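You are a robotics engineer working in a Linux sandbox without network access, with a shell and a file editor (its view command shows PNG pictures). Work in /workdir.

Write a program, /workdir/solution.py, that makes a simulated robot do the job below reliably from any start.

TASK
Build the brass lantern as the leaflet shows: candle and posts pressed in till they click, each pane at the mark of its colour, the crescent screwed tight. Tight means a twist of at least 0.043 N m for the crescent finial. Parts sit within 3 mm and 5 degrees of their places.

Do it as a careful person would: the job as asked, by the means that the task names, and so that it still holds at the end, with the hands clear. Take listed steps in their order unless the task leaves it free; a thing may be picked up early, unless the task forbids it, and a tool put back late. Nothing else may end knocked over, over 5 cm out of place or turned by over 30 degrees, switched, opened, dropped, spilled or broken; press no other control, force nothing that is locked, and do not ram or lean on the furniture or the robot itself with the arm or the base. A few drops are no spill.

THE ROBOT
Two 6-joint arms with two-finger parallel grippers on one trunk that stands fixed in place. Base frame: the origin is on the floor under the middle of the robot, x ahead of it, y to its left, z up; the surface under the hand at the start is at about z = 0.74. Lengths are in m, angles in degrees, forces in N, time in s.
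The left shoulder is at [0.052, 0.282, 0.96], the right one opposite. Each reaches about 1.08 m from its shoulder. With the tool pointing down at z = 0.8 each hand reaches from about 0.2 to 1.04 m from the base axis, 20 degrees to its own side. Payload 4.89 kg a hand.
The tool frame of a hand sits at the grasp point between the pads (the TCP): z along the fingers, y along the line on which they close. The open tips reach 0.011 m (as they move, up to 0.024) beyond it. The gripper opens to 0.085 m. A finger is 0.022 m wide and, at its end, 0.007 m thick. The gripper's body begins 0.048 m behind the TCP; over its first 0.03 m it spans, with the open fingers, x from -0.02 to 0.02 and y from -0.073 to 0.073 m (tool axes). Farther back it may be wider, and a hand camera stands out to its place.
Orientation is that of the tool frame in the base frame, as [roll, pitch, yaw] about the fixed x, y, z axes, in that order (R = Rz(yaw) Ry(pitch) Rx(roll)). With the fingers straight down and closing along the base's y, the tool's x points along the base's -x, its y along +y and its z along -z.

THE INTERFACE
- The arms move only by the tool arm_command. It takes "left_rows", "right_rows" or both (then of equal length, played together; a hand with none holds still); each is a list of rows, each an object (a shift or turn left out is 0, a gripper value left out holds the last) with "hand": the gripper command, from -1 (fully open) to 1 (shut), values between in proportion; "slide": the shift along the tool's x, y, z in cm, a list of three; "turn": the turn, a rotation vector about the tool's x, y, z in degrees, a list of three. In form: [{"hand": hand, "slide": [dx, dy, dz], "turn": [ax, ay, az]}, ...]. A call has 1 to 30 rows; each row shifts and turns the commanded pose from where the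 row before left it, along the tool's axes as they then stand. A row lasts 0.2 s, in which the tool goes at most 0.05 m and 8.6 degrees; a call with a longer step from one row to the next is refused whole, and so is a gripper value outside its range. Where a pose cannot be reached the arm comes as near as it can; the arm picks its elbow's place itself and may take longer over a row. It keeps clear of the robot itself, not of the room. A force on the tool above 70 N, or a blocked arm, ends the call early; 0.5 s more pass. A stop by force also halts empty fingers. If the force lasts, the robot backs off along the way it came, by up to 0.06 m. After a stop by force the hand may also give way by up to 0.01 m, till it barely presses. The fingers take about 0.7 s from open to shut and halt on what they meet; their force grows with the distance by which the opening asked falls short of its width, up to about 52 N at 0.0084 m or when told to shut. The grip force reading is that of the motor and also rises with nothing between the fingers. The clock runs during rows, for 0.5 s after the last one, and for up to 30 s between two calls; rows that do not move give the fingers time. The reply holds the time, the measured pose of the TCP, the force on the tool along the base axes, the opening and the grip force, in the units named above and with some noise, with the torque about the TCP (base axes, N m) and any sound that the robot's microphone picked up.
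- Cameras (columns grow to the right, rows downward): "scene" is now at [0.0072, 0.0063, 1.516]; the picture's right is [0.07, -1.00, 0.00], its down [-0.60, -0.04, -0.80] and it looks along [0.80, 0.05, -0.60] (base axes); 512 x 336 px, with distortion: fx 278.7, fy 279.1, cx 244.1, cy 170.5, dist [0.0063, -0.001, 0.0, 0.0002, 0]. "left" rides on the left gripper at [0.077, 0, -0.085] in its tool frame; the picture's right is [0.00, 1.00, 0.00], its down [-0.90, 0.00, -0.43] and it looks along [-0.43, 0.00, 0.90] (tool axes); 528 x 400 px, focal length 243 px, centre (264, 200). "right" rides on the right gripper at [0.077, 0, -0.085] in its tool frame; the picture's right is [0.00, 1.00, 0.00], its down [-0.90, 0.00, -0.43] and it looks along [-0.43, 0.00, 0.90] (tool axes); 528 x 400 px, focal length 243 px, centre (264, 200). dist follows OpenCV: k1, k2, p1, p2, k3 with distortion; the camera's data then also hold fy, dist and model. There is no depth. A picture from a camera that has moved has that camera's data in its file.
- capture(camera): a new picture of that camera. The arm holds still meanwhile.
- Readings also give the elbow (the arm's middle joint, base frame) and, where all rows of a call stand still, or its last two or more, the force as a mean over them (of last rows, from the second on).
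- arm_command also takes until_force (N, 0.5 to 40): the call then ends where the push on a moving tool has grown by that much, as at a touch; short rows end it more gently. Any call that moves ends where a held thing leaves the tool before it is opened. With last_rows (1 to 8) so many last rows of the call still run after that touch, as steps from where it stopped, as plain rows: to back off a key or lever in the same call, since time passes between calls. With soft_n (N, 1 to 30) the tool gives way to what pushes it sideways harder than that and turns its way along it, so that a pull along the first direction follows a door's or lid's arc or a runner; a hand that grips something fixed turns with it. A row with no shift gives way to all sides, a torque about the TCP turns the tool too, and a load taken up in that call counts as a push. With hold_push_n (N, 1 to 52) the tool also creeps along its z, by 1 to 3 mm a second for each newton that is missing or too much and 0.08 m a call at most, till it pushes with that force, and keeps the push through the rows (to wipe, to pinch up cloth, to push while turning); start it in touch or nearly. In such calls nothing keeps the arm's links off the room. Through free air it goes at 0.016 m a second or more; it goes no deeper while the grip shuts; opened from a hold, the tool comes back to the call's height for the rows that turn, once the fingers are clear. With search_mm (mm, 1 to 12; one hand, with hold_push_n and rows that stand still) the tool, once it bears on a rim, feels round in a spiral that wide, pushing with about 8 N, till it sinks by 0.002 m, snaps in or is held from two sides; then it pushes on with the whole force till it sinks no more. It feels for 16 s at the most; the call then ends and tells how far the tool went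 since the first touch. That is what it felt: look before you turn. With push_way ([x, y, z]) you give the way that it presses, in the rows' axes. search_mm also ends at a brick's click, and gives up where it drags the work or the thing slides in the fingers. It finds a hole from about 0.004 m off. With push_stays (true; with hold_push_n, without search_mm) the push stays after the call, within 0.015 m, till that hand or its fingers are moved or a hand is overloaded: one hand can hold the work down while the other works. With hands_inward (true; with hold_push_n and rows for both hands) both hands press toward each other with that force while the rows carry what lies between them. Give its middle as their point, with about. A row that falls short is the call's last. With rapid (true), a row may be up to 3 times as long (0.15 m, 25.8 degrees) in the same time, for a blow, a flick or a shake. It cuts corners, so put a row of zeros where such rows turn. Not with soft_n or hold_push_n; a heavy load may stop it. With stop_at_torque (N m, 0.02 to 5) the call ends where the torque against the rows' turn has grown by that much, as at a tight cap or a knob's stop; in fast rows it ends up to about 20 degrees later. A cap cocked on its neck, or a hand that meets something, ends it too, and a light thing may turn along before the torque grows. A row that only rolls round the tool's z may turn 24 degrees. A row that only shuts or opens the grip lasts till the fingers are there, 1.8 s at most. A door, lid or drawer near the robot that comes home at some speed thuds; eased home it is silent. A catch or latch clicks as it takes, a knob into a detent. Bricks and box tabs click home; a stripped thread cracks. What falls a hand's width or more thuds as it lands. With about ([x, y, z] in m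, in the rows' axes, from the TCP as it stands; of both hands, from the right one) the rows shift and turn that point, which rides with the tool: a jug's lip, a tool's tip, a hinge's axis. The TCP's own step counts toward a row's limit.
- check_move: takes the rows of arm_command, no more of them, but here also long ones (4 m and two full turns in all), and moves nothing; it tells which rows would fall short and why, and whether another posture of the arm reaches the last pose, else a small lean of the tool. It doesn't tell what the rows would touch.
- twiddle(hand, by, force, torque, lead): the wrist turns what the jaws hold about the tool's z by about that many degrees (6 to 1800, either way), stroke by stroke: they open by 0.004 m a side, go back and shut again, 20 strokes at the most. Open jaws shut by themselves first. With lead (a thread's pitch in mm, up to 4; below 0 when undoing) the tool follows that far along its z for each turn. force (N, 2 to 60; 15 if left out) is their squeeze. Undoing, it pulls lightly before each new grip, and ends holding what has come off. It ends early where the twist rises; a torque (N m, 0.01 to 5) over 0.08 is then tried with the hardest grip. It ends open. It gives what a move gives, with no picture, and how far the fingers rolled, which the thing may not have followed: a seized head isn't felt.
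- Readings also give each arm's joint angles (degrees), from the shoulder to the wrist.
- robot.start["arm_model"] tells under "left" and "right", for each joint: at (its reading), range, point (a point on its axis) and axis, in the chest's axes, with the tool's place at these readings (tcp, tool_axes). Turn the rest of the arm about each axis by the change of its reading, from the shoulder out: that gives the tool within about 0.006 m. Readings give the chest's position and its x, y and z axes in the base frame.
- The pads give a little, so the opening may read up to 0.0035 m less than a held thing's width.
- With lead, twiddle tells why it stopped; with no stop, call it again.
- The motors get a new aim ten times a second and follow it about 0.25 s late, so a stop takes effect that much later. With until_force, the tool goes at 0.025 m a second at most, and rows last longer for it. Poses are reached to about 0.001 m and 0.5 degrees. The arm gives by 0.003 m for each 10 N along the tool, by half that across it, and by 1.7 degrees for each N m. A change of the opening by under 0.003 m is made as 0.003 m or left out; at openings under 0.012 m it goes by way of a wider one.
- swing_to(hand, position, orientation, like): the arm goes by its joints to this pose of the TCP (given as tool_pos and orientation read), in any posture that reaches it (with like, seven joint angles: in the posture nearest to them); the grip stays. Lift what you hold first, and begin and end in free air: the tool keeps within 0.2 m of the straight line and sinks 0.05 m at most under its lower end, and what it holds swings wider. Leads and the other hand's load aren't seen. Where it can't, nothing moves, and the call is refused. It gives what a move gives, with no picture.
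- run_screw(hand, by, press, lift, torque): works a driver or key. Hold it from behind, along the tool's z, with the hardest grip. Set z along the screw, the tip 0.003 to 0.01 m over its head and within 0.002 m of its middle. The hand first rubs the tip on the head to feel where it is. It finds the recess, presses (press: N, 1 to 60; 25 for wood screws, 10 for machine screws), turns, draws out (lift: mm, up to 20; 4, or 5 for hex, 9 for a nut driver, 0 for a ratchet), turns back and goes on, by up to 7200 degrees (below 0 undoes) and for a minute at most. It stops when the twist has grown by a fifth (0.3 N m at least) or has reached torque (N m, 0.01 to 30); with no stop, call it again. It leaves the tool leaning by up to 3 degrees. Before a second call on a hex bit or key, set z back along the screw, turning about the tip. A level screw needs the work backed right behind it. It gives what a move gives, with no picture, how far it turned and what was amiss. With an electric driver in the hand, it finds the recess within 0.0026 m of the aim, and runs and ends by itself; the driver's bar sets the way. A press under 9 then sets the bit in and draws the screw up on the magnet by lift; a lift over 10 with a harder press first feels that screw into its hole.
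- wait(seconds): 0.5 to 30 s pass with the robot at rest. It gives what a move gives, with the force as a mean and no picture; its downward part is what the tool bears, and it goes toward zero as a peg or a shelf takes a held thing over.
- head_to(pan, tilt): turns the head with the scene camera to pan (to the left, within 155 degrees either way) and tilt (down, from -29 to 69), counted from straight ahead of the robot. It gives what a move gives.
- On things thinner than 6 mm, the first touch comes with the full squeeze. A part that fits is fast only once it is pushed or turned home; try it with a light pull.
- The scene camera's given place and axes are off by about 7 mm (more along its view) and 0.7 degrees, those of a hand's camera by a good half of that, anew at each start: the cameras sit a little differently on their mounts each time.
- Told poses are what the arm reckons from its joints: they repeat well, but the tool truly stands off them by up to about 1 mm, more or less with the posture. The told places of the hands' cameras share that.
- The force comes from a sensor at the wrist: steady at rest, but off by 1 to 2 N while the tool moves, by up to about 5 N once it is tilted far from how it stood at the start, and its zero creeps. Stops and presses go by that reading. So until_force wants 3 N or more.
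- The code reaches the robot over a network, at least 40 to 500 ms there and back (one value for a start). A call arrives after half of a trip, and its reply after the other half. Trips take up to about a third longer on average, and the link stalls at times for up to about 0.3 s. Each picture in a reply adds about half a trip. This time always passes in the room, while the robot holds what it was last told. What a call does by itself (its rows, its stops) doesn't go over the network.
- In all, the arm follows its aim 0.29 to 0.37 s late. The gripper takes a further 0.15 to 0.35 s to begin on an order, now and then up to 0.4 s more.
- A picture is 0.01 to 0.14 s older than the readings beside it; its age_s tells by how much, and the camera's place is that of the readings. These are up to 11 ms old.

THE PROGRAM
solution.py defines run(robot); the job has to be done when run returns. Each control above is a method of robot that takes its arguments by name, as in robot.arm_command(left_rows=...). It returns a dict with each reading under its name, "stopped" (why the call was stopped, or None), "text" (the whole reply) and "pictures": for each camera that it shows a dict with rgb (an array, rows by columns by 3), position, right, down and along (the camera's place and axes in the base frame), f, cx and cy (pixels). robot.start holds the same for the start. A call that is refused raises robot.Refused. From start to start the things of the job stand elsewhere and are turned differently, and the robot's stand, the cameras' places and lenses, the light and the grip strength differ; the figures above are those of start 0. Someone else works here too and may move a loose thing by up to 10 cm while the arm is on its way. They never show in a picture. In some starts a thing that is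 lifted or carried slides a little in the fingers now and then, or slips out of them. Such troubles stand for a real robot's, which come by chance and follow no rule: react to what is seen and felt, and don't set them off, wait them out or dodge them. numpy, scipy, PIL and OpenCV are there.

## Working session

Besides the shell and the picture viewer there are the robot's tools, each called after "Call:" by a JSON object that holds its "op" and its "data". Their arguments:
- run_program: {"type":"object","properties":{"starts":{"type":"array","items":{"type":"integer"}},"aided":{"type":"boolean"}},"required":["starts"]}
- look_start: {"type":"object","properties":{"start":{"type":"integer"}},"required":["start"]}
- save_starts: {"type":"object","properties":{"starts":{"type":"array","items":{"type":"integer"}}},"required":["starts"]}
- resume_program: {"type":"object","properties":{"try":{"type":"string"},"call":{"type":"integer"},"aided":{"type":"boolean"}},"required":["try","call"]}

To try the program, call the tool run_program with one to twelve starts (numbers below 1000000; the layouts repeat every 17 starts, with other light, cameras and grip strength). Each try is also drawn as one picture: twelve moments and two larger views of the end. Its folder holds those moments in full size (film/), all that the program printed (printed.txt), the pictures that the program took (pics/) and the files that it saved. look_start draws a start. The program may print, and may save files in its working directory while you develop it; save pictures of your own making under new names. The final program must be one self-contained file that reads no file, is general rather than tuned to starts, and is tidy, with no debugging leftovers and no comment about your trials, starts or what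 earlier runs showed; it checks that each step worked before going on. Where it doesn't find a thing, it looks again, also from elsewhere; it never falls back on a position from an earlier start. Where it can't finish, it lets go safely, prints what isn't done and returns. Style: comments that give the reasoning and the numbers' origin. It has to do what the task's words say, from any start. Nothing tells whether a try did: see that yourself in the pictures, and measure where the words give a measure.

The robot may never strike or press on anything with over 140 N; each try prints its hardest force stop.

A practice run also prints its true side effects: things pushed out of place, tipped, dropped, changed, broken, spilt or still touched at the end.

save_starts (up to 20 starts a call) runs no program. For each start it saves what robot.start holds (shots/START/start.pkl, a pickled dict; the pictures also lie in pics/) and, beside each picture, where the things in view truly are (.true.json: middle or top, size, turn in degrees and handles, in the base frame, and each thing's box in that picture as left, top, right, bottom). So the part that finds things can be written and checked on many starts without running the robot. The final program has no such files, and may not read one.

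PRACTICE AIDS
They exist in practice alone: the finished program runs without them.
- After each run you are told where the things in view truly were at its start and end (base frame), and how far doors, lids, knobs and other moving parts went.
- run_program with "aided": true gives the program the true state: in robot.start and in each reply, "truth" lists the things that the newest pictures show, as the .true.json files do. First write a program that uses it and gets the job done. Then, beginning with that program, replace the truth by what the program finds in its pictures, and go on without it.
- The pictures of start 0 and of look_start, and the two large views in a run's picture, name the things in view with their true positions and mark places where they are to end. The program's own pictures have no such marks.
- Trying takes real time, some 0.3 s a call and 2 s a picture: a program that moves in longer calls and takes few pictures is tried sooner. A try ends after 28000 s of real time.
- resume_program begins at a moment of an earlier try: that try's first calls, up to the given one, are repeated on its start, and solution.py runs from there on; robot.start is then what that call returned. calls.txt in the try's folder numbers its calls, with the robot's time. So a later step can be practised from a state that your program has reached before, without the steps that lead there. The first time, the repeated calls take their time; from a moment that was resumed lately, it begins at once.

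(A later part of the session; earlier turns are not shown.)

Call:
{"op": "run_program", "data": {"starts": [170,171,172,173,174,175,176,177], "aided": true}}

```text
start 170: the program ran to its end; ended at 2780 s after 1156 calls; force stops 0; side effects: none; picture: runs/046_start170/film.png
truly, at the start (base frame, m): lantern base middle [0.859, -0.035, 0.754], turned -99.0 degrees; red pane middle [0.835, -0.198, 0.798], turned -95.0 degrees; green pane middle [0.888, -0.333, 0.798], turned -95.0 degrees; blue pane middle [0.83, -0.263, 0.798], turned -95.0 degrees; red pane middle [0.893, -0.268, 0.798], turned -95.0 degrees; green pane middle [0.824, -0.328, 0.798], turned -95.0 degrees; blue pane middle [0.899, -0.204, 0.798], turned -95.0 degrees; lantern crown middle [0.995, 0.154, 0.747], turned 96.0 degrees; lantern dome middle [1.006, -0.22, 0.781], turned 52.0 degrees; battery candle middle [0.801, 0.097, 0.758], turned -140.0 degrees; lantern post middle [0.798, 0.333, 0.806], turned -93.0 degrees; lantern post middle [0.795, 0.278, 0.806], turned -93.0 degrees; lantern post middle [0.793, 0.223, 0.806], turned -93.0 degrees; lantern post middle [0.854, 0.331, 0.806], turned -93.0 degrees; lantern post middle [0.851, 0.276, 0.806], turned -93.0 degrees; lantern post middle [0.849, 0.221, 0.806], turned -93.0 degrees
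truly, at the end (base frame, m): lantern base middle [0.68, -0.024, 0.754], turned -105.0 degrees; red pane middle [0.693, -0.072, 0.802], turned -165.0 degrees; green pane middle [0.629, -0.011, 0.802], turned -105.0 degrees; blue pane middle [0.645, -0.06, 0.802], turned -45.0 degrees; lantern crown middle [0.68, -0.024, 0.855], turned 74.0 degrees; lantern dome middle [0.68, -0.024, 0.896], turned 72.0 degrees; lantern post middle [0.721, -0.064, 0.811], turned -51.0 degrees; lantern post middle [0.624, -0.039, 0.811], turned -86.0 degrees; lantern post middle [0.665, -0.08, 0.811], turned -163.0 degrees; lantern post middle [0.694, 0.033, 0.811], turned -104.0 degrees; lantern post middle [0.639, 0.017, 0.811], turned -123.0 degrees; crescent finial middle [0.68, -0.024, 0.952], turned -81.0 degrees; drilled block middle [0.823, 0.277, 0.752], turned -93.0 degrees; grooved block middle [0.861, -0.266, 0.753], turned -95.0 degrees
[75] Trying again: the candle slipped out of the left hand.
[76] Trying again: the left arm was stopped: stopped in row 4 (left hand): the held thing left the tool; the commanded pose is now the measured one.
[215] Trying again: the post slipped out of the left hand.
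[287] Trying again: the post slipped out of the left hand.
[362] Trying again: the post slipped out of the left hand.
[440] Trying again: the post slipped out of the left hand.
[609] Trying again: the pane slipped out of the right hand.
[671] Trying again: the pane didn't go in.
[758] Trying again: the pane slipped out of the right hand.
[827] Trying again: the pane slipped out of the right hand.
[928] Trying again: the crown slipped out of the left hand.
[978] ODD {'heard': 'thud'}
[979] Trying again: the dome slipped out of the right hand.
[1030] Trying again: the finial slipped out of the right hand.
[1088] ODD {'the left tool went since the first touch': [-0.0007, -0.0006, -0.0024]}
[1154] Done: finial.

start 171: the program ran to its end; ended at 3667 s after 1817 calls; force stops 0; side effects: none; picture: runs/046_start171/film.png
truly, at the start (base frame, m): lantern base middle [0.861, 0.01, 0.754], turned -97.0 degrees; red pane middle [0.763, -0.146, 0.798], turned -90.0 degrees; green pane middle [0.827, -0.276, 0.798], turned -90.0 degrees; blue pane middle [0.763, -0.211, 0.798], turned -90.0 degrees; red pane middle [0.827, -0.211, 0.798], turned -90.0 degrees; green pane middle [0.763, -0.276, 0.798], turned -90.0 degrees; blue pane middle [0.827, -0.146, 0.798], turned -90.0 degrees; lantern crown middle [0.993, 0.222, 0.747], turned 84.0 degrees; lantern dome middle [1.027, -0.056, 0.781], turned 164.0 degrees; battery candle middle [0.778, 0.146, 0.758], turned -27.0 degrees; lantern post middle [0.816, 0.349, 0.806], turned -97.0 degrees; lantern post middle [0.809, 0.294, 0.806], turned -97.0 degrees; lantern post middle [0.802, 0.24, 0.806], turned -97.0 degrees; lantern post middle [0.871, 0.342, 0.806], turned -97.0 degrees; lantern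 post middle [0.865, 0.287, 0.806], turned -97.0 degrees; lantern post middle [0.858, 0.233, 0.806], turned -97.0 degrees
truly, at the end (base frame, m): lantern base middle [0.703, 0.018, 0.754], turned -103.0 degrees; red pane middle [0.678, -0.099, 0.778], turned -163.0 degrees; green pane middle [0.752, 0.007, 0.802], turned -103.0 degrees; blue pane middle [0.669, -0.019, 0.802], turned -43.0 degrees; red pane middle [0.718, -0.03, 0.802], turned 17.0 degrees; green pane middle [0.654, 0.029, 0.802], turned 77.0 degrees; blue pane middle [0.737, 0.055, 0.802], turned 137.0 degrees; lantern crown middle [0.993, 0.222, 0.747], turned 84.0 degrees; lantern dome middle [1.027, -0.056, 0.781], turned 164.0 degrees; battery candle middle [0.703, 0.018, 0.784], turned 171.0 degrees; lantern post middle [0.745, -0.022, 0.811], turned -133.0 degrees; lantern post middle [0.647, 0.001, 0.811], turned -157.0 degrees; lantern post middle [0.69, -0.039, 0.811], turned 66.0 degrees; lantern post middle [0.716, 0.074, 0.811], turned -112.0 degrees; lantern post middle [0.758, 0.035, 0.811], turned -20.0 degrees; lantern post middle [0.66, 0.057, 0.811], turned -127.0 degrees
[106] Trying again: the candle slipped out of the left hand.
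[187] Trying again: the post slipped out of the left hand.
[329] Trying again: the post slipped out of the left hand.
[404] ODD {'heard': 'thud'}
[405] Trying again: the post slipped out of the left hand.
[441] Trying again: the post had to be moved to where it can be gripped well.
[515] Trying again: the post slipped out of the left hand.
[591] Trying again: the pane slipped out of the right hand.
[643] BOXED the pane is boxed in
[652] Trying again: the grip missed the pane.
[677] Trying again: the grip missed the pane.
[702] Trying again: the grip missed the pane.
[727] Trying again: the grip missed the pane.
[751] Trying again: the grip missed the pane.
[776] Trying again: the grip missed the pane.
[801] Trying again: the grip missed the pane.
[826] Trying again: the grip missed the pane.
[851] Trying again: the grip missed the pane.
[876] Trying again: the grip missed the pane.
[901] Trying again: the grip missed the pane.
[929] Trying again: the pane slipped out of the right hand.
[1038] Trying again: the pane rack isn't where it was.
[1076] Trying again: the pane slipped out of the right hand.
[1113] Trying again: the pane had to be moved to where it can be gripped well.
[1150] Trying again: the pane slipped out of the left hand.
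[1222] Trying again: the pane slipped out of the right hand.
[1243] Trying again: the pane isn't where it was.
[1264] Trying again: the pane isn't where it was.
[1313] Trying again: the pane rack isn't where it was.
[1359] Trying again: the pane slipped out of the right hand.
[1429] Trying again: the pane slipped out of the right hand.
[1499] Trying again: the grip missed the pane.
[1524] Trying again: the grip missed the pane.
[1549] Trying again: the grip missed the pane.
[1575] Trying again: the grip missed the pane.
[1599] Trying again: the grip missed the pane.
[1624] Trying again: the grip missed the pane.
[1649] Trying again: the grip missed the pane.
[1673] Trying again: the grip missed the pane.
[1697] Trying again: the grip missed the pane.
[1720] Trying again: the grip missed the pane.
[1744] Trying again: the grip missed the pane.
[1768] Trying again: the grip missed the pane.
[1792] Trying again: the grip missed the pane.
[1816] Giving up: the grip missed the pane. Not done: panes, crown, dome, finial.

start 172: the program ran to its end; ended at 2579 s after 1194 calls; force stops 0; side effects: none; picture: runs/046_start172/film.png
truly, at the start (base frame, m): lantern base middle [0.843, -0.029, 0.754], turned -114.0 degrees; red pane middle [0.888, -0.204, 0.798], turned -82.0 degrees; green pane middle [0.969, -0.324, 0.798], turned -82.0 degrees; blue pane middle [0.897, -0.268, 0.798], turned -82.0 degrees; red pane middle [0.961, -0.26, 0.798], turned -82.0 degrees; green pane middle [0.906, -0.333, 0.798], turned -82.0 degrees; blue pane middle [0.952, -0.195, 0.798], turned -82.0 degrees; lantern crown middle [1.016, 0.137, 0.747], turned -87.0 degrees; lantern dome middle [1.003, -0.039, 0.781], turned -98.0 degrees; battery candle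 middle [0.855, 0.162, 0.758], turned -85.0 degrees; lantern post middle [0.845, 0.368, 0.806], turned -80.0 degrees; lantern post middle [0.854, 0.314, 0.806], turned -80.0 degrees; lantern post middle [0.864, 0.26, 0.806], turned -80.0 degrees; lantern post middle [0.9, 0.378, 0.806], turned -80.0 degrees; lantern post middle [0.91, 0.324, 0.806], turned -80.0 degrees; lantern post middle [0.919, 0.27, 0.806], turned -80.0 degrees
truly, at the end (base frame, m): lantern base middle [0.702, 0.081, 0.754], turned -114.0 degrees; red pane middle [0.709, 0.031, 0.802], turned -174.0 degrees; green pane middle [0.657, 0.101, 0.802], turned -114.0 degrees; blue pane middle [0.66, 0.05, 0.802], turned -54.0 degrees; lantern crown middle [0.702, 0.081, 0.855], turned -115.0 degrees; lantern dome middle [0.702, 0.081, 0.896], turned -117.0 degrees; battery candle middle [0.702, 0.081, 0.784], turned 31.0 degrees; lantern post middle [0.679, 0.028, 0.811], turned 32.0 degrees; lantern post middle [0.645, 0.074, 0.811], turned -114.0 degrees; lantern post middle [0.737, 0.034, 0.811], turned -82.0 degrees; lantern post middle [0.668, 0.128, 0.811], turned 55.0 degrees; crescent finial middle [0.702, 0.081, 0.952], turned 123.0 degrees; drilled block middle [0.882, 0.319, 0.752], turned -80.0 degrees
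[76] Trying again: the candle slipped out of the left hand.
[152] Trying again: the post slipped out of the left hand.
[292] Trying again: the post slipped out of the left hand.
[369] Trying again: the post slipped out of the left hand.
[395] Trying again: the post slipped out of the left hand.
[470] Trying again: the post slipped out of the left hand.
[545] Trying again: the pane slipped out of the right hand.
[597] Trying again: the pane slipped out of the right hand.
[645] Trying again: the pane slipped out of the right hand.
[723] Trying again: the pane had to be moved to where it can be gripped well.
[744] Trying again: the pane slipped out of the right hand.
[819] Trying again: the pane had to be moved to where it can be gripped well.
[877] Trying again: the pane had to be moved to where it can be gripped well.
[925] Trying again: the crown slipped out of the left hand.
[974] Trying again: the dome slipped out of the left hand.
[1021] Trying again: the finial slipped out of the right hand.
[1060] Trying again: the finial slipped out of the left hand.
[1192] Done: finial.

start 173: the program ran to its end; ended at 2556 s after 1154 calls; force stops 0; side effects: none; picture: runs/046_start173/film.png
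truly, at the start (base frame, m): lantern base middle [0.91, -0.183, 0.754], turned 81.0 degrees; red pane middle [0.89, -0.376, 0.798], turned -111.0 degrees; green pane middle [0.904, -0.52, 0.798], turned -111.0 degrees; blue pane middle [0.867, -0.437, 0.798], turned -111.0 degrees; red pane middle [0.927, -0.459, 0.798], turned -111.0 degrees; green pane middle [0.844, -0.497, 0.798], turned -111.0 degrees; blue pane middle [0.95, -0.398, 0.798], turned -111.0 degrees; lantern crown middle [0.989, 0.031, 0.747], turned -94.0 degrees; lantern dome middle [1.056, -0.123, 0.781], turned 84.0 degrees; battery candle middle [0.697, -0.098, 0.758], turned -121.0 degrees; lantern post middle [0.786, 0.188, 0.806], turned -93.0 degrees; lantern post middle [0.783, 0.133, 0.806], turned -93.0 degrees; lantern post middle [0.78, 0.078, 0.806], turned -93.0 degrees; lantern post middle [0.841, 0.185, 0.806], turned -93.0 degrees; lantern post middle [0.839, 0.13, 0.806], turned -93.0 degrees; lantern post middle [0.836, 0.076, 0.806], turned -93.0 degrees
truly, at the end (base frame, m): lantern base middle [0.618, 0.081, 0.754], turned 78.0 degrees; red pane middle [0.634, 0.034, 0.802], turned -162.0 degrees; green pane middle [0.569, 0.092, 0.802], turned -102.0 degrees; blue pane middle [0.585, 0.044, 0.802], turned -42.0 degrees; lantern crown middle [0.618, 0.082, 0.855], turned -42.0 degrees; lantern dome middle [0.618, 0.082, 0.896], turned -164.0 degrees; lantern post middle [0.606, 0.025, 0.811], turned 78.0 degrees; lantern post middle [0.575, 0.12, 0.811], turned -120.0 degrees; lantern post middle [0.563, 0.063, 0.811], turned -85.0 degrees; lantern post middle [0.661, 0.043, 0.811], turned -37.0 degrees; lantern post middle [0.63, 0.138, 0.811], turned 153.0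 degrees; crescent finial middle [0.618, 0.082, 0.952], turned -74.0 degrees; drilled block middle [0.811, 0.132, 0.752], turned -93.0 degrees
[75] Trying again: the candle slipped out of the right hand.
[155] Trying again: the post slipped out of the left hand.
[232] Trying again: the post slipped out of the left hand.
[307] Trying again: the post slipped out of the left hand.
[381] Trying again: the post slipped out of the left hand.
[458] Trying again: the post slipped out of the left hand.
[535] Trying again: the post slipped out of the left hand.
[639] Trying again: the pane slipped out of the right hand.
[711] Trying again: the pane slipped out of the right hand.
[806] Trying again: the pane slipped out of the right hand.
[877] Trying again: the pane slipped out of the right hand.
[947] Trying again: the crown slipped out of the left hand.
[997] Trying again: the dome slipped out of the right hand.
[1152] Done: finial.

start 174: the program ran to its end; ended at 2228 s after 868 calls; force stops 0; side effects: none; picture: runs/046_start174/film.png
truly, at the start (base frame, m): lantern base middle [0.761, -0.079, 0.754], turned -72.0 degrees; red pane middle [0.769, -0.248, 0.798], turned -79.0 degrees; green pane middle [0.857, -0.362, 0.798], turned -79.0 degrees; blue pane middle [0.782, -0.311, 0.798], turned -79.0 degrees; red pane middle [0.845, -0.299, 0.798], turned -79.0 degrees; green pane middle [0.795, -0.375, 0.798], turned -79.0 degrees; blue pane middle [0.832, -0.235, 0.798], turned -79.0 degrees; lantern crown middle [0.952, 0.185, 0.747], turned -101.0 degrees; lantern dome middle [0.98, -0.07, 0.781], turned -46.0 degrees; battery candle middle [0.789, 0.114, 0.758], turned -165.0 degrees; lantern post middle [0.73, 0.296, 0.806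], turned -67.0 degrees; lantern post middle [0.751, 0.245, 0.806], turned -67.0 degrees; lantern post middle [0.772, 0.194, 0.806], turned -67.0 degrees; lantern post middle [0.782, 0.317, 0.806], turned -67.0 degrees; lantern post middle [0.803, 0.267, 0.806], turned -67.0 degrees; lantern post middle [0.824, 0.216, 0.806], turned -67.0 degrees
truly, at the end (base frame, m): lantern base middle [0.704, -0.025, 0.754], turned -68.0 degrees; red pane middle [0.664, 0.006, 0.802], turned -128.0 degrees; green pane middle [0.656, -0.044, 0.802], turned -69.0 degrees; blue pane middle [0.757, -0.361, 0.768], turned 149.0 degrees; red pane middle [0.743, -0.055, 0.802], turned -128.0 degrees; green pane middle [0.75, -0.007, 0.802], turned 112.0 degrees; blue pane middle [0.697, -0.073, 0.802], turned 171.0 degrees; lantern crown middle [0.952, 0.185, 0.747], turned -101.0 degrees; lantern dome middle [0.98, -0.07, 0.781], turned -46.0 degrees; battery candle middle [0.704, -0.025, 0.784], turned 110.0 degrees; lantern post middle [0.668, -0.07, 0.811], turned 1.0 degrees; lantern post middle [0.725, -0.079, 0.811], turned -99.0 degrees; lantern post middle [0.646, -0.016, 0.811], turned -97.0 degrees; lantern post middle [0.761, -0.033, 0.811], turned -98.0 degrees; lantern post middle [0.682, 0.029, 0.811], turned -25.0 degrees; lantern post middle [0.74, 0.021, 0.811], turned -74.0 degrees
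[29] Trying again: the base isn't where it was.
[139] Trying again: the post slipped out of the left hand.
[320] Trying again: the post slipped out of the left hand.
[410] Trying again: the pane slipped out of the right hand.
[428] Trying again: the pane had to be drawn into the open.
[446] Trying again: the pane had to be drawn into the open.
[520] Trying again: the pane slipped out of the right hand.
[532] BOXED the pane is boxed in
[533] Trying again: the right arm was stopped: stopped in row 1 (right hand): the held thing left the tool; the commanded pose is now the measured one.
[576] Trying again: the pane slipped out of the right hand.
[641] Trying again: the pane slipped out of the right hand.
[711] Trying again: the pane slipped out of the right hand.
[743] Trying again: the pane has shifted in the right hand.
[752] Trying again: the pane can't be put in as it is held.
[850] Trying again: the pane had to be drawn into the open.
[866] Trying again: no hand can grip the pane.
[866] Trying again: no hand can grip the pane.
[866] Trying again: no hand can grip the pane.
[866] Trying again: no hand can grip the pane.
[866] Trying again: no hand can grip the pane.
[866] Trying again: no hand can grip the pane.
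[866] Trying again: no hand can grip the pane.
[866] Trying again: no hand can grip the pane.
[866] Trying again: no hand can grip the pane.
[866] Trying again: no hand can grip the pane.
[866] Trying again: no hand can grip the pane.
[866] Trying again: no hand can grip the pane.
[866] Giving up: no hand can grip the pane. Not done: panes, crown, dome, finial.

start 175: the program ran to its end; ended at 2163 s after 963 calls; force stops 0; side effects: none; picture: runs/046_start175/film.png
truly, at the start (base frame, m): lantern base middle [0.885, -0.07, 0.754], turned -90.0 degrees; red pane middle [0.777, -0.312, 0.798], turned -93.0 degrees; green pane middle [0.834, -0.445, 0.798], turned -93.0 degrees; blue pane middle [0.774, -0.376, 0.798], turned -93.0 degrees; red pane middle [0.838, -0.38, 0.798], turned -93.0 degrees; green pane middle [0.771, -0.441, 0.798], turned -93.0 degrees; blue pane middle [0.841, -0.315, 0.798], turned -93.0 degrees; lantern crown middle [1.017, 0.232, 0.747], turned -12.0 degrees; lantern dome middle [0.946, -0.403, 0.781], turned 149.0 degrees; battery candle middle [0.873, 0.065, 0.758], turned 50.0 degrees; lantern post middle [0.82, 0.323, 0.806], turned -107.0 degrees; lantern post middle [0.804, 0.27, 0.806], turned -107.0 degrees; lantern post middle [0.788, 0.217, 0.806], turned -107.0 degrees; lantern post middle [0.874, 0.306, 0.806], turned -107.0 degrees; lantern post middle [0.858, 0.253, 0.806], turned -107.0 degrees; lantern post middle [0.841, 0.201, 0.806], turned -107.0 degrees
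truly, at the end (base frame, m): lantern base middle [0.723, -0.023, 0.754], turned -91.0 degrees; red pane middle [0.699, 0.02, 0.802], turned -151.0 degrees; green pane middle [0.774, -0.025, 0.802], turned -91.0 degrees; blue pane middle [0.75, 0.019, 0.802], turned -31.0 degrees; red pane middle [0.746, -0.066, 0.802], turned 29.0 degrees; green pane middle [0.673, -0.022, 0.802], turned -91.0 degrees; blue pane middle [0.697, -0.066, 0.802], turned 148.0 degrees; lantern crown middle [0.723, -0.024, 0.855], turned -91.0 degrees; lantern dome middle [0.939, 0.107, 0.767], turned -13.0 degrees; lantern post middle [0.773, -0.054, 0.811], turned 152.0 degrees; lantern post middle [0.672, -0.051, 0.811], turned -121.0 degrees; lantern post middle [0.722, -0.081, 0.811], turned -121.0 degrees; lantern post middle [0.725, 0.035, 0.811], turned -121.0 degrees; lantern post middle [0.774, 0.004, 0.811], turned 156.0 degrees; lantern post middle [0.674, 0.007, 0.811], turned -20.0 degrees; crescent finial middle [0.721, -0.025, 0.83], turned 23.0 degrees
[75] Trying again: the candle slipped out of the left hand.
[222] Trying again: the post slipped out of the left hand.
[294] Trying again: the post slipped out of the left hand.
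[370] Trying again: the post slipped out of the left hand.
[598] Trying again: the pane slipped out of the right hand.
[668] Trying again: the pane slipped out of the right hand.
[695] Trying again: the grip missed the pane.
[727] Trying again: the pane had to be moved to where it can be gripped well.
[828] Trying again: the dome slipped out of the right hand.
[873] Trying again: no hand can grip the dome.
[873] Trying again: no hand can grip the dome.
[873] Trying again: no hand can grip the dome.
[873] Trying again: no hand can grip the dome.
[873] Trying again: no hand can grip the dome.
[873] Trying again: no hand can grip the dome.
[873] Trying again: no hand can grip the dome.
[873] Trying again: no hand can grip the dome.
[873] Trying again: no hand can grip the dome.
[873] Trying again: no hand can grip the dome.
[873] Trying again: no hand can grip the dome.
[873] Trying again: no hand can grip the dome.
[873] FAILED dome no hand can grip the dome
[883] Trying again: the finial slipped out of the right hand.
[949] Trying again: the finial slipped out of the left hand.
[961] Trying again: no hand can grip the finial.
[961] Trying again: no hand can grip the finial.
[961] Trying again: no hand can grip the finial.
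[961] Trying again: no hand can grip the finial.
[961] Trying again: no hand can grip the finial.
[961] Trying again: no hand can grip the finial.
[961] Trying again: no hand can grip the finial.
[961] Trying again: no hand can grip the finial.
[961] Trying again: no hand can grip the finial.
[961] Trying again: no hand can grip the finial.
[961] Trying again: no hand can grip the finial.
[961] FAILED finial no hand can grip the finial
[961] Done: finial.

start 176: the program ran to its end; ended at 2392 s after 1024 calls; force stops 0; side effects: none; picture: runs/046_start176/film.png
truly, at the start (base frame, m): lantern base middle [0.847, -0.048, 0.754], turned -178.0 degrees; red pane middle [0.778, -0.257, 0.798], turned -114.0 degrees; green pane middle [0.783, -0.402, 0.798], turned -114.0 degrees; blue pane middle [0.751, -0.317, 0.798], turned -114.0 degrees; red pane middle [0.81, -0.343, 0.798], turned -114.0 degrees; green pane middle [0.725, -0.376, 0.798], turned -114.0 degrees; blue pane middle [0.837, -0.284, 0.798], turned -114.0 degrees; lantern crown middle [0.981, 0.14, 0.747], turned -79.0 degrees; lantern dome middle [0.985, -0.341, 0.781], turned -98.0 degrees; battery candle middle [0.753, 0.128, 0.758], turned -2.0 degrees; lantern post middle [0.724, 0.329, 0.806], turned -73.0 degrees; lantern post middle [0.74, 0.276, 0.806], turned -73.0 degrees; lantern post middle [0.756, 0.223, 0.806], turned -73.0 degrees; lantern post middle [0.777, 0.345, 0.806], turned -73.0 degrees; lantern post middle [0.793, 0.292, 0.806], turned -73.0 degrees; crescent finial middle [0.661, -0.069, 0.748], turned -49.0 degrees
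truly, at the end (base frame, m): lantern base middle [0.786, -0.003, 0.754], turned -178.0 degrees; green pane middle [0.789, -0.053, 0.802], turned -177.0 degrees; blue pane middle [0.741, 0.02, 0.802], turned 62.0 degrees; red pane middle [0.743, -0.029, 0.802], turned -58.0 degrees; lantern crown middle [0.786, -0.003, 0.855], turned -59.0 degrees; lantern dome middle [0.786, -0.003, 0.896], turned -61.0 degrees; battery candle middle [0.786, -0.003, 0.784], turned 121.0 degrees; lantern post middle [0.759, -0.054, 0.811], turned -88.0 degrees; lantern post middle [0.728, -0.005, 0.811], turned 13.0 degrees; lantern post middle [0.812, 0.049, 0.811], turned -166.0 degrees; lantern post middle [0.754, 0.046, 0.811], turned -55.0 degrees; crescent finial middle [0.786, -0.003, 0.952], turned -61.0 degrees; drilled block middle [0.767, 0.284, 0.752], turned -73.0 degrees; grooved block middle [0.776, -0.327, 0.753], turned -116.0 degrees
[120] Trying again: the post slipped out of the left hand.
[234] Trying again: the post slipped out of the left hand.
[352] Trying again: the post slipped out of the left hand.
[440] Trying again: the post slipped out of the left hand.
[519] Trying again: the post slipped out of the left hand.
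[620] Trying again: the pane slipped out of the right hand.
[688] Trying again: the pane slipped out of the right hand.
[818] Trying again: the pane slipped out of the right hand.
[1022] Done: finial.

start 177: the program ran to its end; ended at 2763 s after 1255 calls; force stops 0; side effects: none; picture: runs/046_start177/film.png
truly, at the start (base frame, m): lantern base middle [0.913, -0.179, 0.754], turned -145.0 degrees; red pane middle [0.847, -0.369, 0.798], turned -90.0 degrees; green pane middle [0.912, -0.498, 0.798], turned -90.0 degrees; blue pane middle [0.848, -0.434, 0.798], turned -90.0 degrees; red pane middle [0.912, -0.433, 0.798], turned -90.0 degrees; green pane middle [0.848, -0.499, 0.798], turned -90.0 degrees; blue pane middle [0.911, -0.368, 0.798], turned -90.0 degrees; lantern crown middle [1.005, 0.018, 0.747], turned -90.0 degrees; lantern dome middle [0.734, -0.165, 0.781], turned -165.0 degrees; battery candle middle [0.897, 0.077, 0.758], turned -75.0 degrees; lantern post middle [0.73, 0.108, 0.806], turned -94.0 degrees; lantern post middle [0.727, 0.053, 0.806], turned -94.0 degrees; lantern post middle [0.724, -0.002, 0.806], turned -94.0 degrees; lantern post middle [0.786, 0.104, 0.806], turned -94.0 degrees; lantern post middle [0.783, 0.049, 0.806], turned -94.0 degrees; lantern post middle [0.779, -0.006, 0.806], turned -94.0 degrees
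truly, at the end (base frame, m): lantern base middle [0.681, -0.151, 0.754], turned -148.0 degrees; blue pane middle [0.631, -0.152, 0.802], turned -88.0 degrees; red pane middle [0.659, -0.194, 0.802], turned 152.0 degrees; green pane middle [0.655, -0.108, 0.802], turned 32.0 degrees; lantern crown middle [0.681, -0.151, 0.855], turned -89.0 degrees; lantern dome middle [0.681, -0.151, 0.896], turned -151.0 degrees; lantern post middle [0.632, -0.181, 0.811], turned -88.0 degrees; lantern post middle [0.683, -0.209, 0.811], turned 66.0 degrees; lantern post middle [0.679, -0.093, 0.811], turned 111.0 degrees; lantern post middle [0.63, -0.123, 0.811], turned -39.0 degrees; crescent finial middle [0.681, -0.151, 0.952], turned -92.0 degrees; grooved block middle [0.88, -0.433, 0.753], turned -90.0 degrees; drilled block middle [0.755, 0.051, 0.752], turned -94.0 degrees
[99] Trying again: the candle slipped out of the left hand.
[178] Trying again: the post slipped out of the right hand.
[290] Trying again: the post slipped out of the left hand.
[328] BOXED the post is boxed in
[338] Trying again: the post slipped out of the right hand.
[360] Trying again: the post had to be drawn into the open.
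[463] Trying again: the post slipped out of the left hand.
[534] ODD {'right hand out of reach, approached as far as the arm can': 'row 8 (row 8: the arm would meet the other arm; short by 0.004 m and 0.0 degrees)'}
[536] Trying again: the grip missed the post.
[607] Trying again: the pane slipped out of the right hand.
[637] Trying again: there is no clear way for the left arm.
[677] ODD {'heard': 'thud'}
[678] Trying again: the pane slipped out of the right hand.
[750] Trying again: the pane slipped out of the right hand.
[821] Trying again: the pane slipped out of the right hand.
[888] Trying again: the pane slipped out of the right hand.
[961] Trying again: the pane slipped out of the right hand.
[985] Trying again: the pane had to be drawn into the open.
[1012] Trying again: the pane slipped out of the right hand.
[1077] Trying again: the crown slipped out of the left hand.
[1253] Done: finial.
```

```bash
cd /workdir && ls dev | head -80 && wc -l src/*.py && ls runs | tail -30
```

```text
build.py
cal0.py
cal_cam.npy
cal_mix.npy
cal_tcp.npy
calls.py
col.py
crop.py
desc.py
dragtest.py
drop.py
drop2.py
ed.py
ends.py
ev.py
exp_head.py
eyes15.pkl
fake.py
frec.py
goon_box.py
goon_fin.py
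goon_post.py
job.pkl
kin.py
layouts
lib0.py
lib1.py
meas.pkl
mklay.py
mkresume.py
mont.py
off.py
p1.py
p2.py
p3.py
p4.py
panecols.pkl
pk.py
plan.py
reachmap.py
rec.py
rect.py
regress.py
resume.py
rp.py
sheet.py
slips.py
sol.py
solution_v11.py
solution_v8.py
src_v1
src_v10
src_v11
src_v12
src_v13
src_v14
src_v2
src_v3
src_v4
src_v5
src_v6
src_v7
src_v8
src_v9
st.py
st2.py
sv.py
t1.py
t10.py
t11.py
t12.py
t2.py
t20.py
t21.py
t22.py
t23.py
t24.py
t25.py
t26.py
t27.py
   289 src/a_shapes.py
   114 src/b_robot.py
   471 src/c_vision.py
   311 src/d_cell.py
   252 src/e_finder.py
   288 src/f_hands.py
   387 src/g_job.py
  2112 total
039_start231
039_start232
040_start232
041_start150
041_start151
041_start152
041_start153
041_start154
041_start156
041_start158
041_start161
042_start158
043_start162
043_start163
043_start164
043_start165
043_start166
043_start167
043_start168
043_start169
044_start165
045_start165
046_start170
046_start171
046_start172
046_start173
046_start174
046_start175
046_start176
046_start177
```

```bash
cd /workdir && ls runs/046_start171 | head -20 && grep -v '^ ' runs/046_start171/printed.txt | head -100
```

```text
calls.pkl
calls.txt
film
film.png
log.txt
pics
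printed.txt
solution.py
state_base.pkl
state_candle.pkl
state_posts.pkl
views.pkl
[106] Trying again: the candle slipped out of the left hand.
[187] Trying again: the post slipped out of the left hand.
[329] Trying again: the post slipped out of the left hand.
[404] ODD {'heard': 'thud'}
[405] Trying again: the post slipped out of the left hand.
[441] Trying again: the post had to be moved to where it can be gripped well.
[515] Trying again: the post slipped out of the left hand.
[591] Trying again: the pane slipped out of the right hand.
[643] BOXED the pane is boxed in
[652] Trying again: the grip missed the pane.
[677] Trying again: the grip missed the pane.
[702] Trying again: the grip missed the pane.
[727] Trying again: the grip missed the pane.
[751] Trying again: the grip missed the pane.
[776] Trying again: the grip missed the pane.
[801] Trying again: the grip missed the pane.
[826] Trying again: the grip missed the pane.
[851] Trying again: the grip missed the pane.
[876] Trying again: the grip missed the pane.
[901] Trying again: the grip missed the pane.
[929] Trying again: the pane slipped out of the right hand.
[1038] Trying again: the pane rack isn't where it was.
[1076] Trying again: the pane slipped out of the right hand.
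[1113] Trying again: the pane had to be moved to where it can be gripped well.
[1150] Trying again: the pane slipped out of the left hand.
[1222] Trying again: the pane slipped out of the right hand.
[1243] Trying again: the pane isn't where it was.
[1264] Trying again: the pane isn't where it was.
[1313] Trying again: the pane rack isn't where it was.
[1359] Trying again: the pane slipped out of the right hand.
[1429] Trying again: the pane slipped out of the right hand.
[1499] Trying again: the grip missed the pane.
[1524] Trying again: the grip missed the pane.
[1549] Trying again: the grip missed the pane.
[1575] Trying again: the grip missed the pane.
[1599] Trying again: the grip missed the pane.
[1624] Trying again: the grip missed the pane.
[1649] Trying again: the grip missed the pane.
[1673] Trying again: the grip missed the pane.
[1697] Trying again: the grip missed the pane.
[1720] Trying again: the grip missed the pane.
[1744] Trying again: the grip missed the pane.
[1768] Trying again: the grip missed the pane.
[1792] Trying again: the grip missed the pane.
[1816] Giving up: the grip missed the pane. Not done: panes, crown, dome, finial.
```

```bash
cd /workdir && cat src/f_hands.py
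```

```text
# ---------------------------------------------------------------------------------------------
# Gripping, handing over and setting down
# ---------------------------------------------------------------------------------------------

BACKED = shift(z=-0.055)  # from a grasp to where the fingers are clear of the part
CLEAR = 2.5 * MM  # the least gap on the last, guarded stretch; things are known to about 1 mm
LIFT = 0.018 + SLIDE + TIGHT  # out of a rack's 18 mm deep groove, even if the part slides in the fingers
LOW = 0.024  # a carry from which a part falls harmlessly, while the fingers would still pass over the base's rim
FLATTEST = 100  # the tool's least angle from pointing up, at a grip
TOUCH = 4  # N; the force reading wanders by up to 2 N while the tool moves


class Grasp:
    """The tool's pose in a part's frame. It is worked out in a frame with z up: the pads close on a point,
    and the fingertips reach past it until their lowest corner is down to a level."""

    def __init__(self, axes, point, level, width, room, upright=np.eye(4)):
        self.width, self.opening = width * MM, (width + 2 * room) * MM
        corner = 11 * MM * abs(axes[2, 0]) + (self.opening / 2 + 7 * MM) * abs(axes[2, 1])
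        self.overlap = min((point[2] - level - corner) / -axes[2, 2], 26 * MM)
        self.tool = inverse(upright) @ pose(point, axes[:3, :3]) @ shift(z=self.overlap - tip_reach(self.width))
        self.cost = (180 - lean_of(axes)) / 100 + abs(axes[2, 1])  # the straighter from above, the better


@lru_cache(None)
def top_grasps(kind):
    """The grasps with which a part can be put in."""
    point, level, width, room, steepest = kind.top_grip
    spins = range(0, 360, 60) if point[1] else range(0, 180, 180 if width < 6 else ROUND)
    tilts = np.linspace(-steepest, steepest, 2 * -(-steepest // 12) + 1)
    return [Grasp(turn("z", spin + flip) @ turn("y", tilt) @ DOWN,
                  carry(turn("z", spin), point) * MM, level * MM, width, room)
            for spin, flip, tilt in product(spins, (0, 180), tilts)]


def side_grasps(thing):
    """Grasps across a part that lies or leans; a pane is taken across its edges, or over one of them by its faces.
    There are deep ones, and shallow ones for when the part lies on something."""
    if not thing.kind.side_grip or thing.period == ROUND and lean_of(thing.frame) < 15:
        return []
    (alongs, width), axis, grasps = thing.kind.side_grip, thing.frame[:3, 2], []
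    across = np.cross(UP, axis) / np.hypot(*axis[:2]) if thing.period == ROUND else thing.frame[:3, 0]
    lying, ways = pose(axes=np.c_[axis, across, np.cross(axis, across)]), []
    for along, flip in product(alongs, (0, 180)):
        point, rank = carry(thing.frame, [0, 0, along * MM]), alongs.index(along)
        for roll in (0, -8, 8, -15, 15, -28, 28) if thing.period == ROUND else (0, 180):
            ways.append((lying @ turn("z", flip) @ turn("x", roll), point, width, rank))
        for roll in (90, 270) if thing.name == "pane" else ():  # near the edge, as a groove may hide the middle
            upright = lying @ turn("z", flip) @ turn("x", roll)
            ways.append((upright, point + 12 * MM * upright[:3, 2], thing.kind.top_grip[2], rank))
        if thing.name == "finial":  # short enough to be taken from end to end when it lies along something
            ways.append((turn("z", yaw_of(lying) + 90 + flip), thing.middle, thing.shape.corners[:, 2].max() / MM, 3))
    for (upright, point, thickness, rank), tilt in product(ways, range(-70, 71, 14)):
        axes = upright @ turn("y", tilt) @ DOWN
        levels = {max(TABLE + MM, point[2] - depth * MM) for depth in (18, 9, 3.5)}
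        for level in levels if lean_of(axes) > FLATTEST else ():
            grasps.append(Grasp(axes, point, level, thickness, 5.5, thing.frame))
            grasps[-1].cost += 0.3 * rank - 20 * grasps[-1].overlap
    return [grasp for grasp in grasps if grasp.overlap > MM]


def share(given, opening, grasp):
    """Whether a second hand can come to a grasp while the first holds the part."""
    first = padded(hand_balls(given, opening))
    return all(gap_between(first, padded(hand_balls(grasp.tool @ shift(z=-back), grasp.opening)), 0.01) > CLEAR
               for back in (0, 0.02))


class Hands:
    def __init__(self, cell, finder):
        self.cell, self.finder = cell, finder

    def picks(self, thing, grasps):
        """The (arm, grasp) pairs that can take a thing where it is, best first."""
        def cost(option):
            arm, tool = option[0], thing.frame @ option[1].tool
            stretch = np.linalg.norm(tool[:3, 3] - shoulder(arm.side))
            return option[1].cost + 0.2 * arm.effort(tool) + 0.6 * stretch + self.cell.whim()

        spaces = {arm: Space(self.cell, arm, spared=[thing]) for arm in self.cell.arms if not arm.load}
        for arm, grasp in sorted(product(spaces, grasps), key=cost):
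            tool, spaces[arm].floor = thing.frame @ grasp.tool, TABLE - CLEAR
            if lean_of(tool) > FLATTEST and spaces[arm].gap_at(
                    [tool, tool @ shift(z=-0.025), tool @ BACKED, shift(z=0.03) @ tool], grasp.opening) > CLEAR:
                yield arm, grasp

    def close_on(self, arm, thing, grasp):
        """Feels its way to a grasp and grips; backs off again unless the jaws then have the thing's width."""
        cell, goal = self.cell, thing.frame @ grasp.tool
        cell.glide(arm, goal @ shift(z=-0.045))
        if not cell.glide(arm, goal @ shift(z=-0.006), 0.005, until_force=TOUCH):
            cell.glide(arm, goal, 0.002, until_force=TOUCH)
        if apart(arm.tool, goal)[0] < 3 * MM:
            cell.jaws(arm, 0)
            # The pads give, and a flat part reads wider while a groove or the other hand holds it askew.
            excess = 4 * MM if grasp.width < 6 * MM else 2 * MM
            if -3.5 * MM < arm.opening - grasp.width < excess and arm.opening > 2 * MM:
                # They have centred the thing and turned it square to themselves; along them it is where it was.
                x, _, z = carry(inverse(arm.tool), goal[:3, 3])
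                thing.frame = arm.tool @ shift(x, 0, z) @ inverse(grasp.tool)
                arm.hold(thing)
                return True
            cell.jaws(arm, grasp.opening)
        cell.glide(arm, arm.tool @ BACKED, 0.005)
        return False

    def pick(self, arm, thing, grasp, lift=0.03):
        cell, root = self.cell, thing.on or thing
        cell.travel(arm, thing.frame @ grasp.tool @ BACKED, grasp.opening)
        view, guess = cell.look(arm), Guess(cell.group(root), (3, 3, 0, 0, 0, 2))
        fit([guess], [view], cell.things, 9, view_spread=[0.1])
        if root.doubted or (guess.points > 25 and guess.support < SUPPORTED - 0.1):
            guess.undo()
            root.doubted = True
            raise Trouble(f"the {root.name} isn't where it was")
        if not self.close_on(arm, thing, grasp):
            thing.doubted = root.doubted = True
            raise Trouble(f"the grip missed the {thing.name}")
        while root is not thing and lift < LIFT and arm.reaches(shift(z=lift + 4 * MM) @ arm.tool):
            lift += 2 * MM
        cell.glide(arm, shift(z=lift) @ arm.tool, 0.006)

    def drag(self, thing):
        """Draws a low part toward open cloth with the shut fingertips lightly on it; tells whether it could."""
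        skin = carry(thing.frame, thing.shape.skin)
        top = skin[np.argmax(skin[:, 2] - 0.3 * np.linalg.norm((skin - thing.middle)[:, :2], axis=1))]
        ways = [np.r_[spot - thing.middle[:2], 0] for spot in self.finder.clear_spots(thing, thing.middle[:2])]
        if top[2] > TABLE + 0.06 or not ways:
            return False
        if thing.name == "finial":  # on the flat of the crescent, as the nut would roll
            top = carry(thing.frame, [0, 0, 28 * MM]) + 2 * MM * UP
        if thing.name not in ("post", "candle"):
            return self.draw(thing, top, ways)
        # Across its axis it would roll out from under the fingers, so that way they rake it from behind.
        axis = thing.frame[:3, 2] * [1, 1, 0]
        across = np.cross(axis, UP) * np.sign(np.cross(axis, UP) @ ways[0])
        behind = thing.middle - (thing.kind.side_grip[1] / 2 + 4) * MM * across
        frame, rakes = thing.frame, []
        for length in np.arange(0.16, 0.045, -0.01):
            thing.frame = shift(*length * across) @ frame
            if any(self.picks(thing, side_grasps(thing))):
                rakes.append((length - 0.005) * across)  # it rolls on a little
        thing.frame = frame
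        ways = [axis * (way @ axis) for way in sorted(ways, key=lambda way: abs(way @ across) > 0.015)]
        return self.draw(thing, behind, rakes) or self.draw(thing, top, ways)

    def draw(self, thing, point, ways):
        """Sets the fingertips on a point and takes them along the first of the ways that is clear, if any is."""
        cell, skin, touches = self.cell, carry(thing.frame, thing.shape.skin), []
        for arm in cell.arms:
            space = Space(cell, arm, spared=[thing])
            space.floor = TABLE - CLEAR
            for tilt, spin in product(range(-60, 61, 15), range(0, 360, 20)):
                from_tip = shift(0.011 * np.sign(tilt), 0, -tip_reach(0))  # tilted fingers touch with an edge
                tool = shift(*point) @ turn("z", spin) @ turn("y", tilt) @ DOWN @ from_tip
                if not arm.load and space.gap_at([tool, shift(z=0.03) @ tool], 0) > CLEAR:
                    touches.append((abs(tilt) / 100 + 0.2 * arm.effort(tool) + cell.whim(), space, tool))
        room = TableMap.distance_to([other for other in cell.things if other is not thing])
        room = cv2.dilate(room, np.ones((5, 5)))  # it may brush along what it lies against
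        for way in (way * min(1, 0.16 / np.linalg.norm(way)) for way in ways if np.linalg.norm(way) > 0.04):
            shifts = [shift(*step) for step in np.linspace(np.zeros(3), way, 13)]
            overlaps = [(room[TableMap.cells(carry(step, skin))] == 0).sum() for step in shifts]
            for _, space, tool in sorted(touches, key=lambda touch: touch[0]) if max(overlaps) == overlaps[0] else ():
                if space.gap_at([step @ tool for step in shifts], 0) > CLEAR:
                    arm, thing.doubted = space.arm, True
                    cell.jaws(arm, 0)
                    cell.travel(arm, shift(z=0.03) @ tool)
                    cell.glide(arm, shift(z=-0.005) @ tool, 0.003, until_force=TOUCH)
                    cell.glide(arm, shift(*way) @ arm.tool, 0.005,
                               hold_push_n=TOUCH, push_way=(-arm.tool[2, :3]).tolist())
                    cell.glide(arm, shift(z=0.03) @ arm.tool, 0.005)
                    return True
        return False

    def let_go(self, arm, opening):
        """The jaws first open a crack and wait, which catches a part that the pads have set swaying."""
        arm.load = None
        self.cell.command(arm, [jaw_row(min(arm.opening + 4.6 * MM, opening))] + 3 * STILL)
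        self.cell.jaws(arm, opening)
        self.cell.glide(arm, arm.tool @ BACKED)

    def measure(self, arm, reference, rough, lantern=None):
        """Finds how the load sits in the hand from both cameras, in the frame that the reference arm reckons with,
        and tells whether it was made out. The pads centre it and keep it square to themselves. Most often it is
        still as it was gripped; else it has slid, which it can do only downward, or has swung between the pads."""
        cell, thing = self.cell, arm.load
        views, pivot = [cell.look(reference), cell.look(reference.other)], arm.tool @ shift(z=0.012)
        if lantern and lantern.doubted:
            raise Trouble("the base has been moved")
        expected, trials = arm.tool @ (arm.gripped if rough else arm.in_hand), []
        starts = [(0, 0, (1, 1, 0.7, 3, 4, 6) if rough else (0.7, 0.7, 0.7, 0.4, 0.4, 1))]
        if rough:
            starts += [(slide, 0, (2, 1, 3, 3, 6, 6)) for slide in (5, 12, 19)]
            starts += [(0, swing, (3, 1, 3, 3, 6, 6)) for swing in (-10, 10, -20, 20, -32, 32)]
        flat = (1, 0.4, 1, 0.2, 1, 0.1) if arm.opening < 6 * MM else 1  # a flat part lies quite flat on the pads
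        for slide, swing, spread in starts:
            thing.frame = shift(z=-slide * MM) @ pivot @ turn("y", swing) @ inverse(pivot) @ expected
            guess = Guess([thing], np.multiply(spread, flat), pivot)
            others = [Guess(cell.group(lantern), (2, 2, 0, 0, 0, 1))] if lantern else []
            fit([guess] + others, views, cell.things, 8 if rough else 4, view_spread=[0.1, 1.2])
            rise = (thing.frame @ inverse(expected) @ pivot)[2, 3] - pivot[2, 3]
            odds = 1 if not trials else 0.97 if rise < -MM else 0.8
            trials.append((odds * guess.merit, guess.points > 25 and guess.support < SUPPORTED - 0.1, thing.frame))
        _, belied, frame = max(trials, key=lambda trial: trial[0])
        thing.frame = expected if belied else frame
        arm.in_hand = inverse(arm.tool) @ thing.frame
        return not belied

    def meeting(self, giver, thing, given, grasp):
        """A pose of the part at which the hands can meet in a V: low, and over a clear part of the table."""
        taker, one, other = giver.other, given[:3, 2], grasp.tool[:3, 2]
        up, across = -(one + other) / np.linalg.norm(one + other), (one - other) / np.linalg.norm(one - other)
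        vee = inverse(pose(thing.shape.middle, np.c_[np.cross(across, up), across, up]))
        spaces = [Space(self.cell, arm, spared=[thing]) for arm in (giver, taker)]
        spots = [(x, y) for x, y in self.finder.clear_spots(thing, (0.72, 0), pitch=16) if x < 0.9 and abs(y) < 0.3]
        options = product(enumerate(spots), (0.1, 0.14, 0.19, 0.25), (0, -35, 35), (0, -20, 20))

        def cost(option):
            (rank, _), height, yaw, lean = option
            return rank / 150 + height + (abs(yaw) + abs(lean)) / 1000 + 0.3 * self.cell.whim()

        for (_, (x, y)), height, yaw, lean in sorted(options, key=cost):
            place = shift(x, y, TABLE + height) @ turn("z", yaw) @ turn("y", lean)
            frame = place @ turn("z", 90 - 90 * giver.side) @ vee
            tools = [[tool, tool @ BACKED] for tool in (frame @ given, frame @ grasp.tool)]
            if (all(arm.reaches(tool) for arm, pair in zip((giver, taker), tools) for tool in pair)
                    and all(space.gap_at(pair, 0.06) > 0.02 for space, pair in zip(spaces, tools))):
                return frame
        return None

    def hand_over(self, giver, grasp, frame):
        cell, taker, thing = self.cell, giver.other, giver.load
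        cell.travel(giver, frame @ inverse(giver.in_hand))
        cell.travel(taker, thing.frame @ grasp.tool @ BACKED, grasp.opening)
        if not self.measure(giver, taker, rough=True) or not share(inverse(giver.in_hand), giver.opening, grasp):
            raise Trouble(f"the {thing.name} has shifted in the {giver.name} hand")
        if not self.close_on(taker, thing, grasp):
            raise Trouble(f"the {taker.name} hand missed the {thing.name}")
        self.let_go(giver, giver.opening + 0.016)

    def rack_places(self, arm):
        """The load's two handiest places in its rack from which it can be taken again from above, each with
        a feel to both sides, as a berth has less than 1 mm to spare."""
        thing, places = arm.load, []

        def effort(place):
            return arm.effort(place @ inverse(arm.in_hand))

        for stand, berth in self.cell.vacant(thing):
            tools = [berth @ grasp.tool @ BACKED for grasp in top_grasps(thing.kind)]
            reached = any(either.reaches(tool) for either in self.cell.arms for tool in tools)
            if reached and stand is not self.finder.base:
                turns = [berth @ turn("z", angle) for angle in range(0, 360, thing.period)]
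                places.append((stand, min(turns, key=effort)))
        places.sort(key=lambda place: effort(place[1]))
        return [(stand, place @ shift(y=feel * MM)) for stand, place in places[:2] for feel in (0, 1, -1)]

    def set_down(self, arm, spots):
        """Sets the load in its rack if it has one, else lays it on the first of the spots that is in reach."""
        cell, thing = self.cell, arm.load
        space, weight, opening = Space(cell, arm), 12 if thing.name == "base" else 0, arm.opening + 0.011
        laid = thing.laid(-arm.tool[:3, 2])
        balls = hand_balls(laid @ inverse(arm.in_hand), arm.opening)
        proud = max(TABLE - (balls[:, 2] - balls[:, 3]).min(), 0)  # how far the fingertips stand below the load
        places = [(None, shift(*(spot - thing.middle[:2]), proud) @ laid) for spot in spots if proud < 0.02]
        for rack, place in self.rack_places(arm) + places:
            down = place @ inverse(arm.in_hand)
            above = shift(z=0.032 if rack else LOW + 2 * proud) @ down
            if (space.gap_at([above], opening, arm.cargo()) > TIGHT
                    and space.gap_at([down, down @ BACKED], opening) > -CLEAR):
                # Low and straight if that is clear, so that a slip does no harm.
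                way = line(arm.tool, above, 0.01)
                if Space(cell, arm, beside=arm.other.balls()).gap_at(way, arm.opening, arm.cargo()) > TIGHT - 2 * MM:
                    cell.glide(arm, above, 0.02)
                else:
                    cell.travel(arm, above)
                cell.trim(arm, above, arm.in_hand[:3, 3])
                cell.glide(arm, shift(z=-0.004 - weight * GIVE_ALONG) @ down, 0.0015, until_force=TOUCH + weight / 2)
                if rack and arm.tool[2, 3] > down[2, 3] + 0.008:  # it stands on the rack's top
                    cell.glide(arm, above, 0.005)
                    continue
                self.let_go(arm, opening)
                thing.on, thing.frame = rack, place
                thing.doubted = not weight  # a light part may rock or roll as the jaws open
                return
        raise Trouble(f"there is no place to set the {thing.name} down")
```

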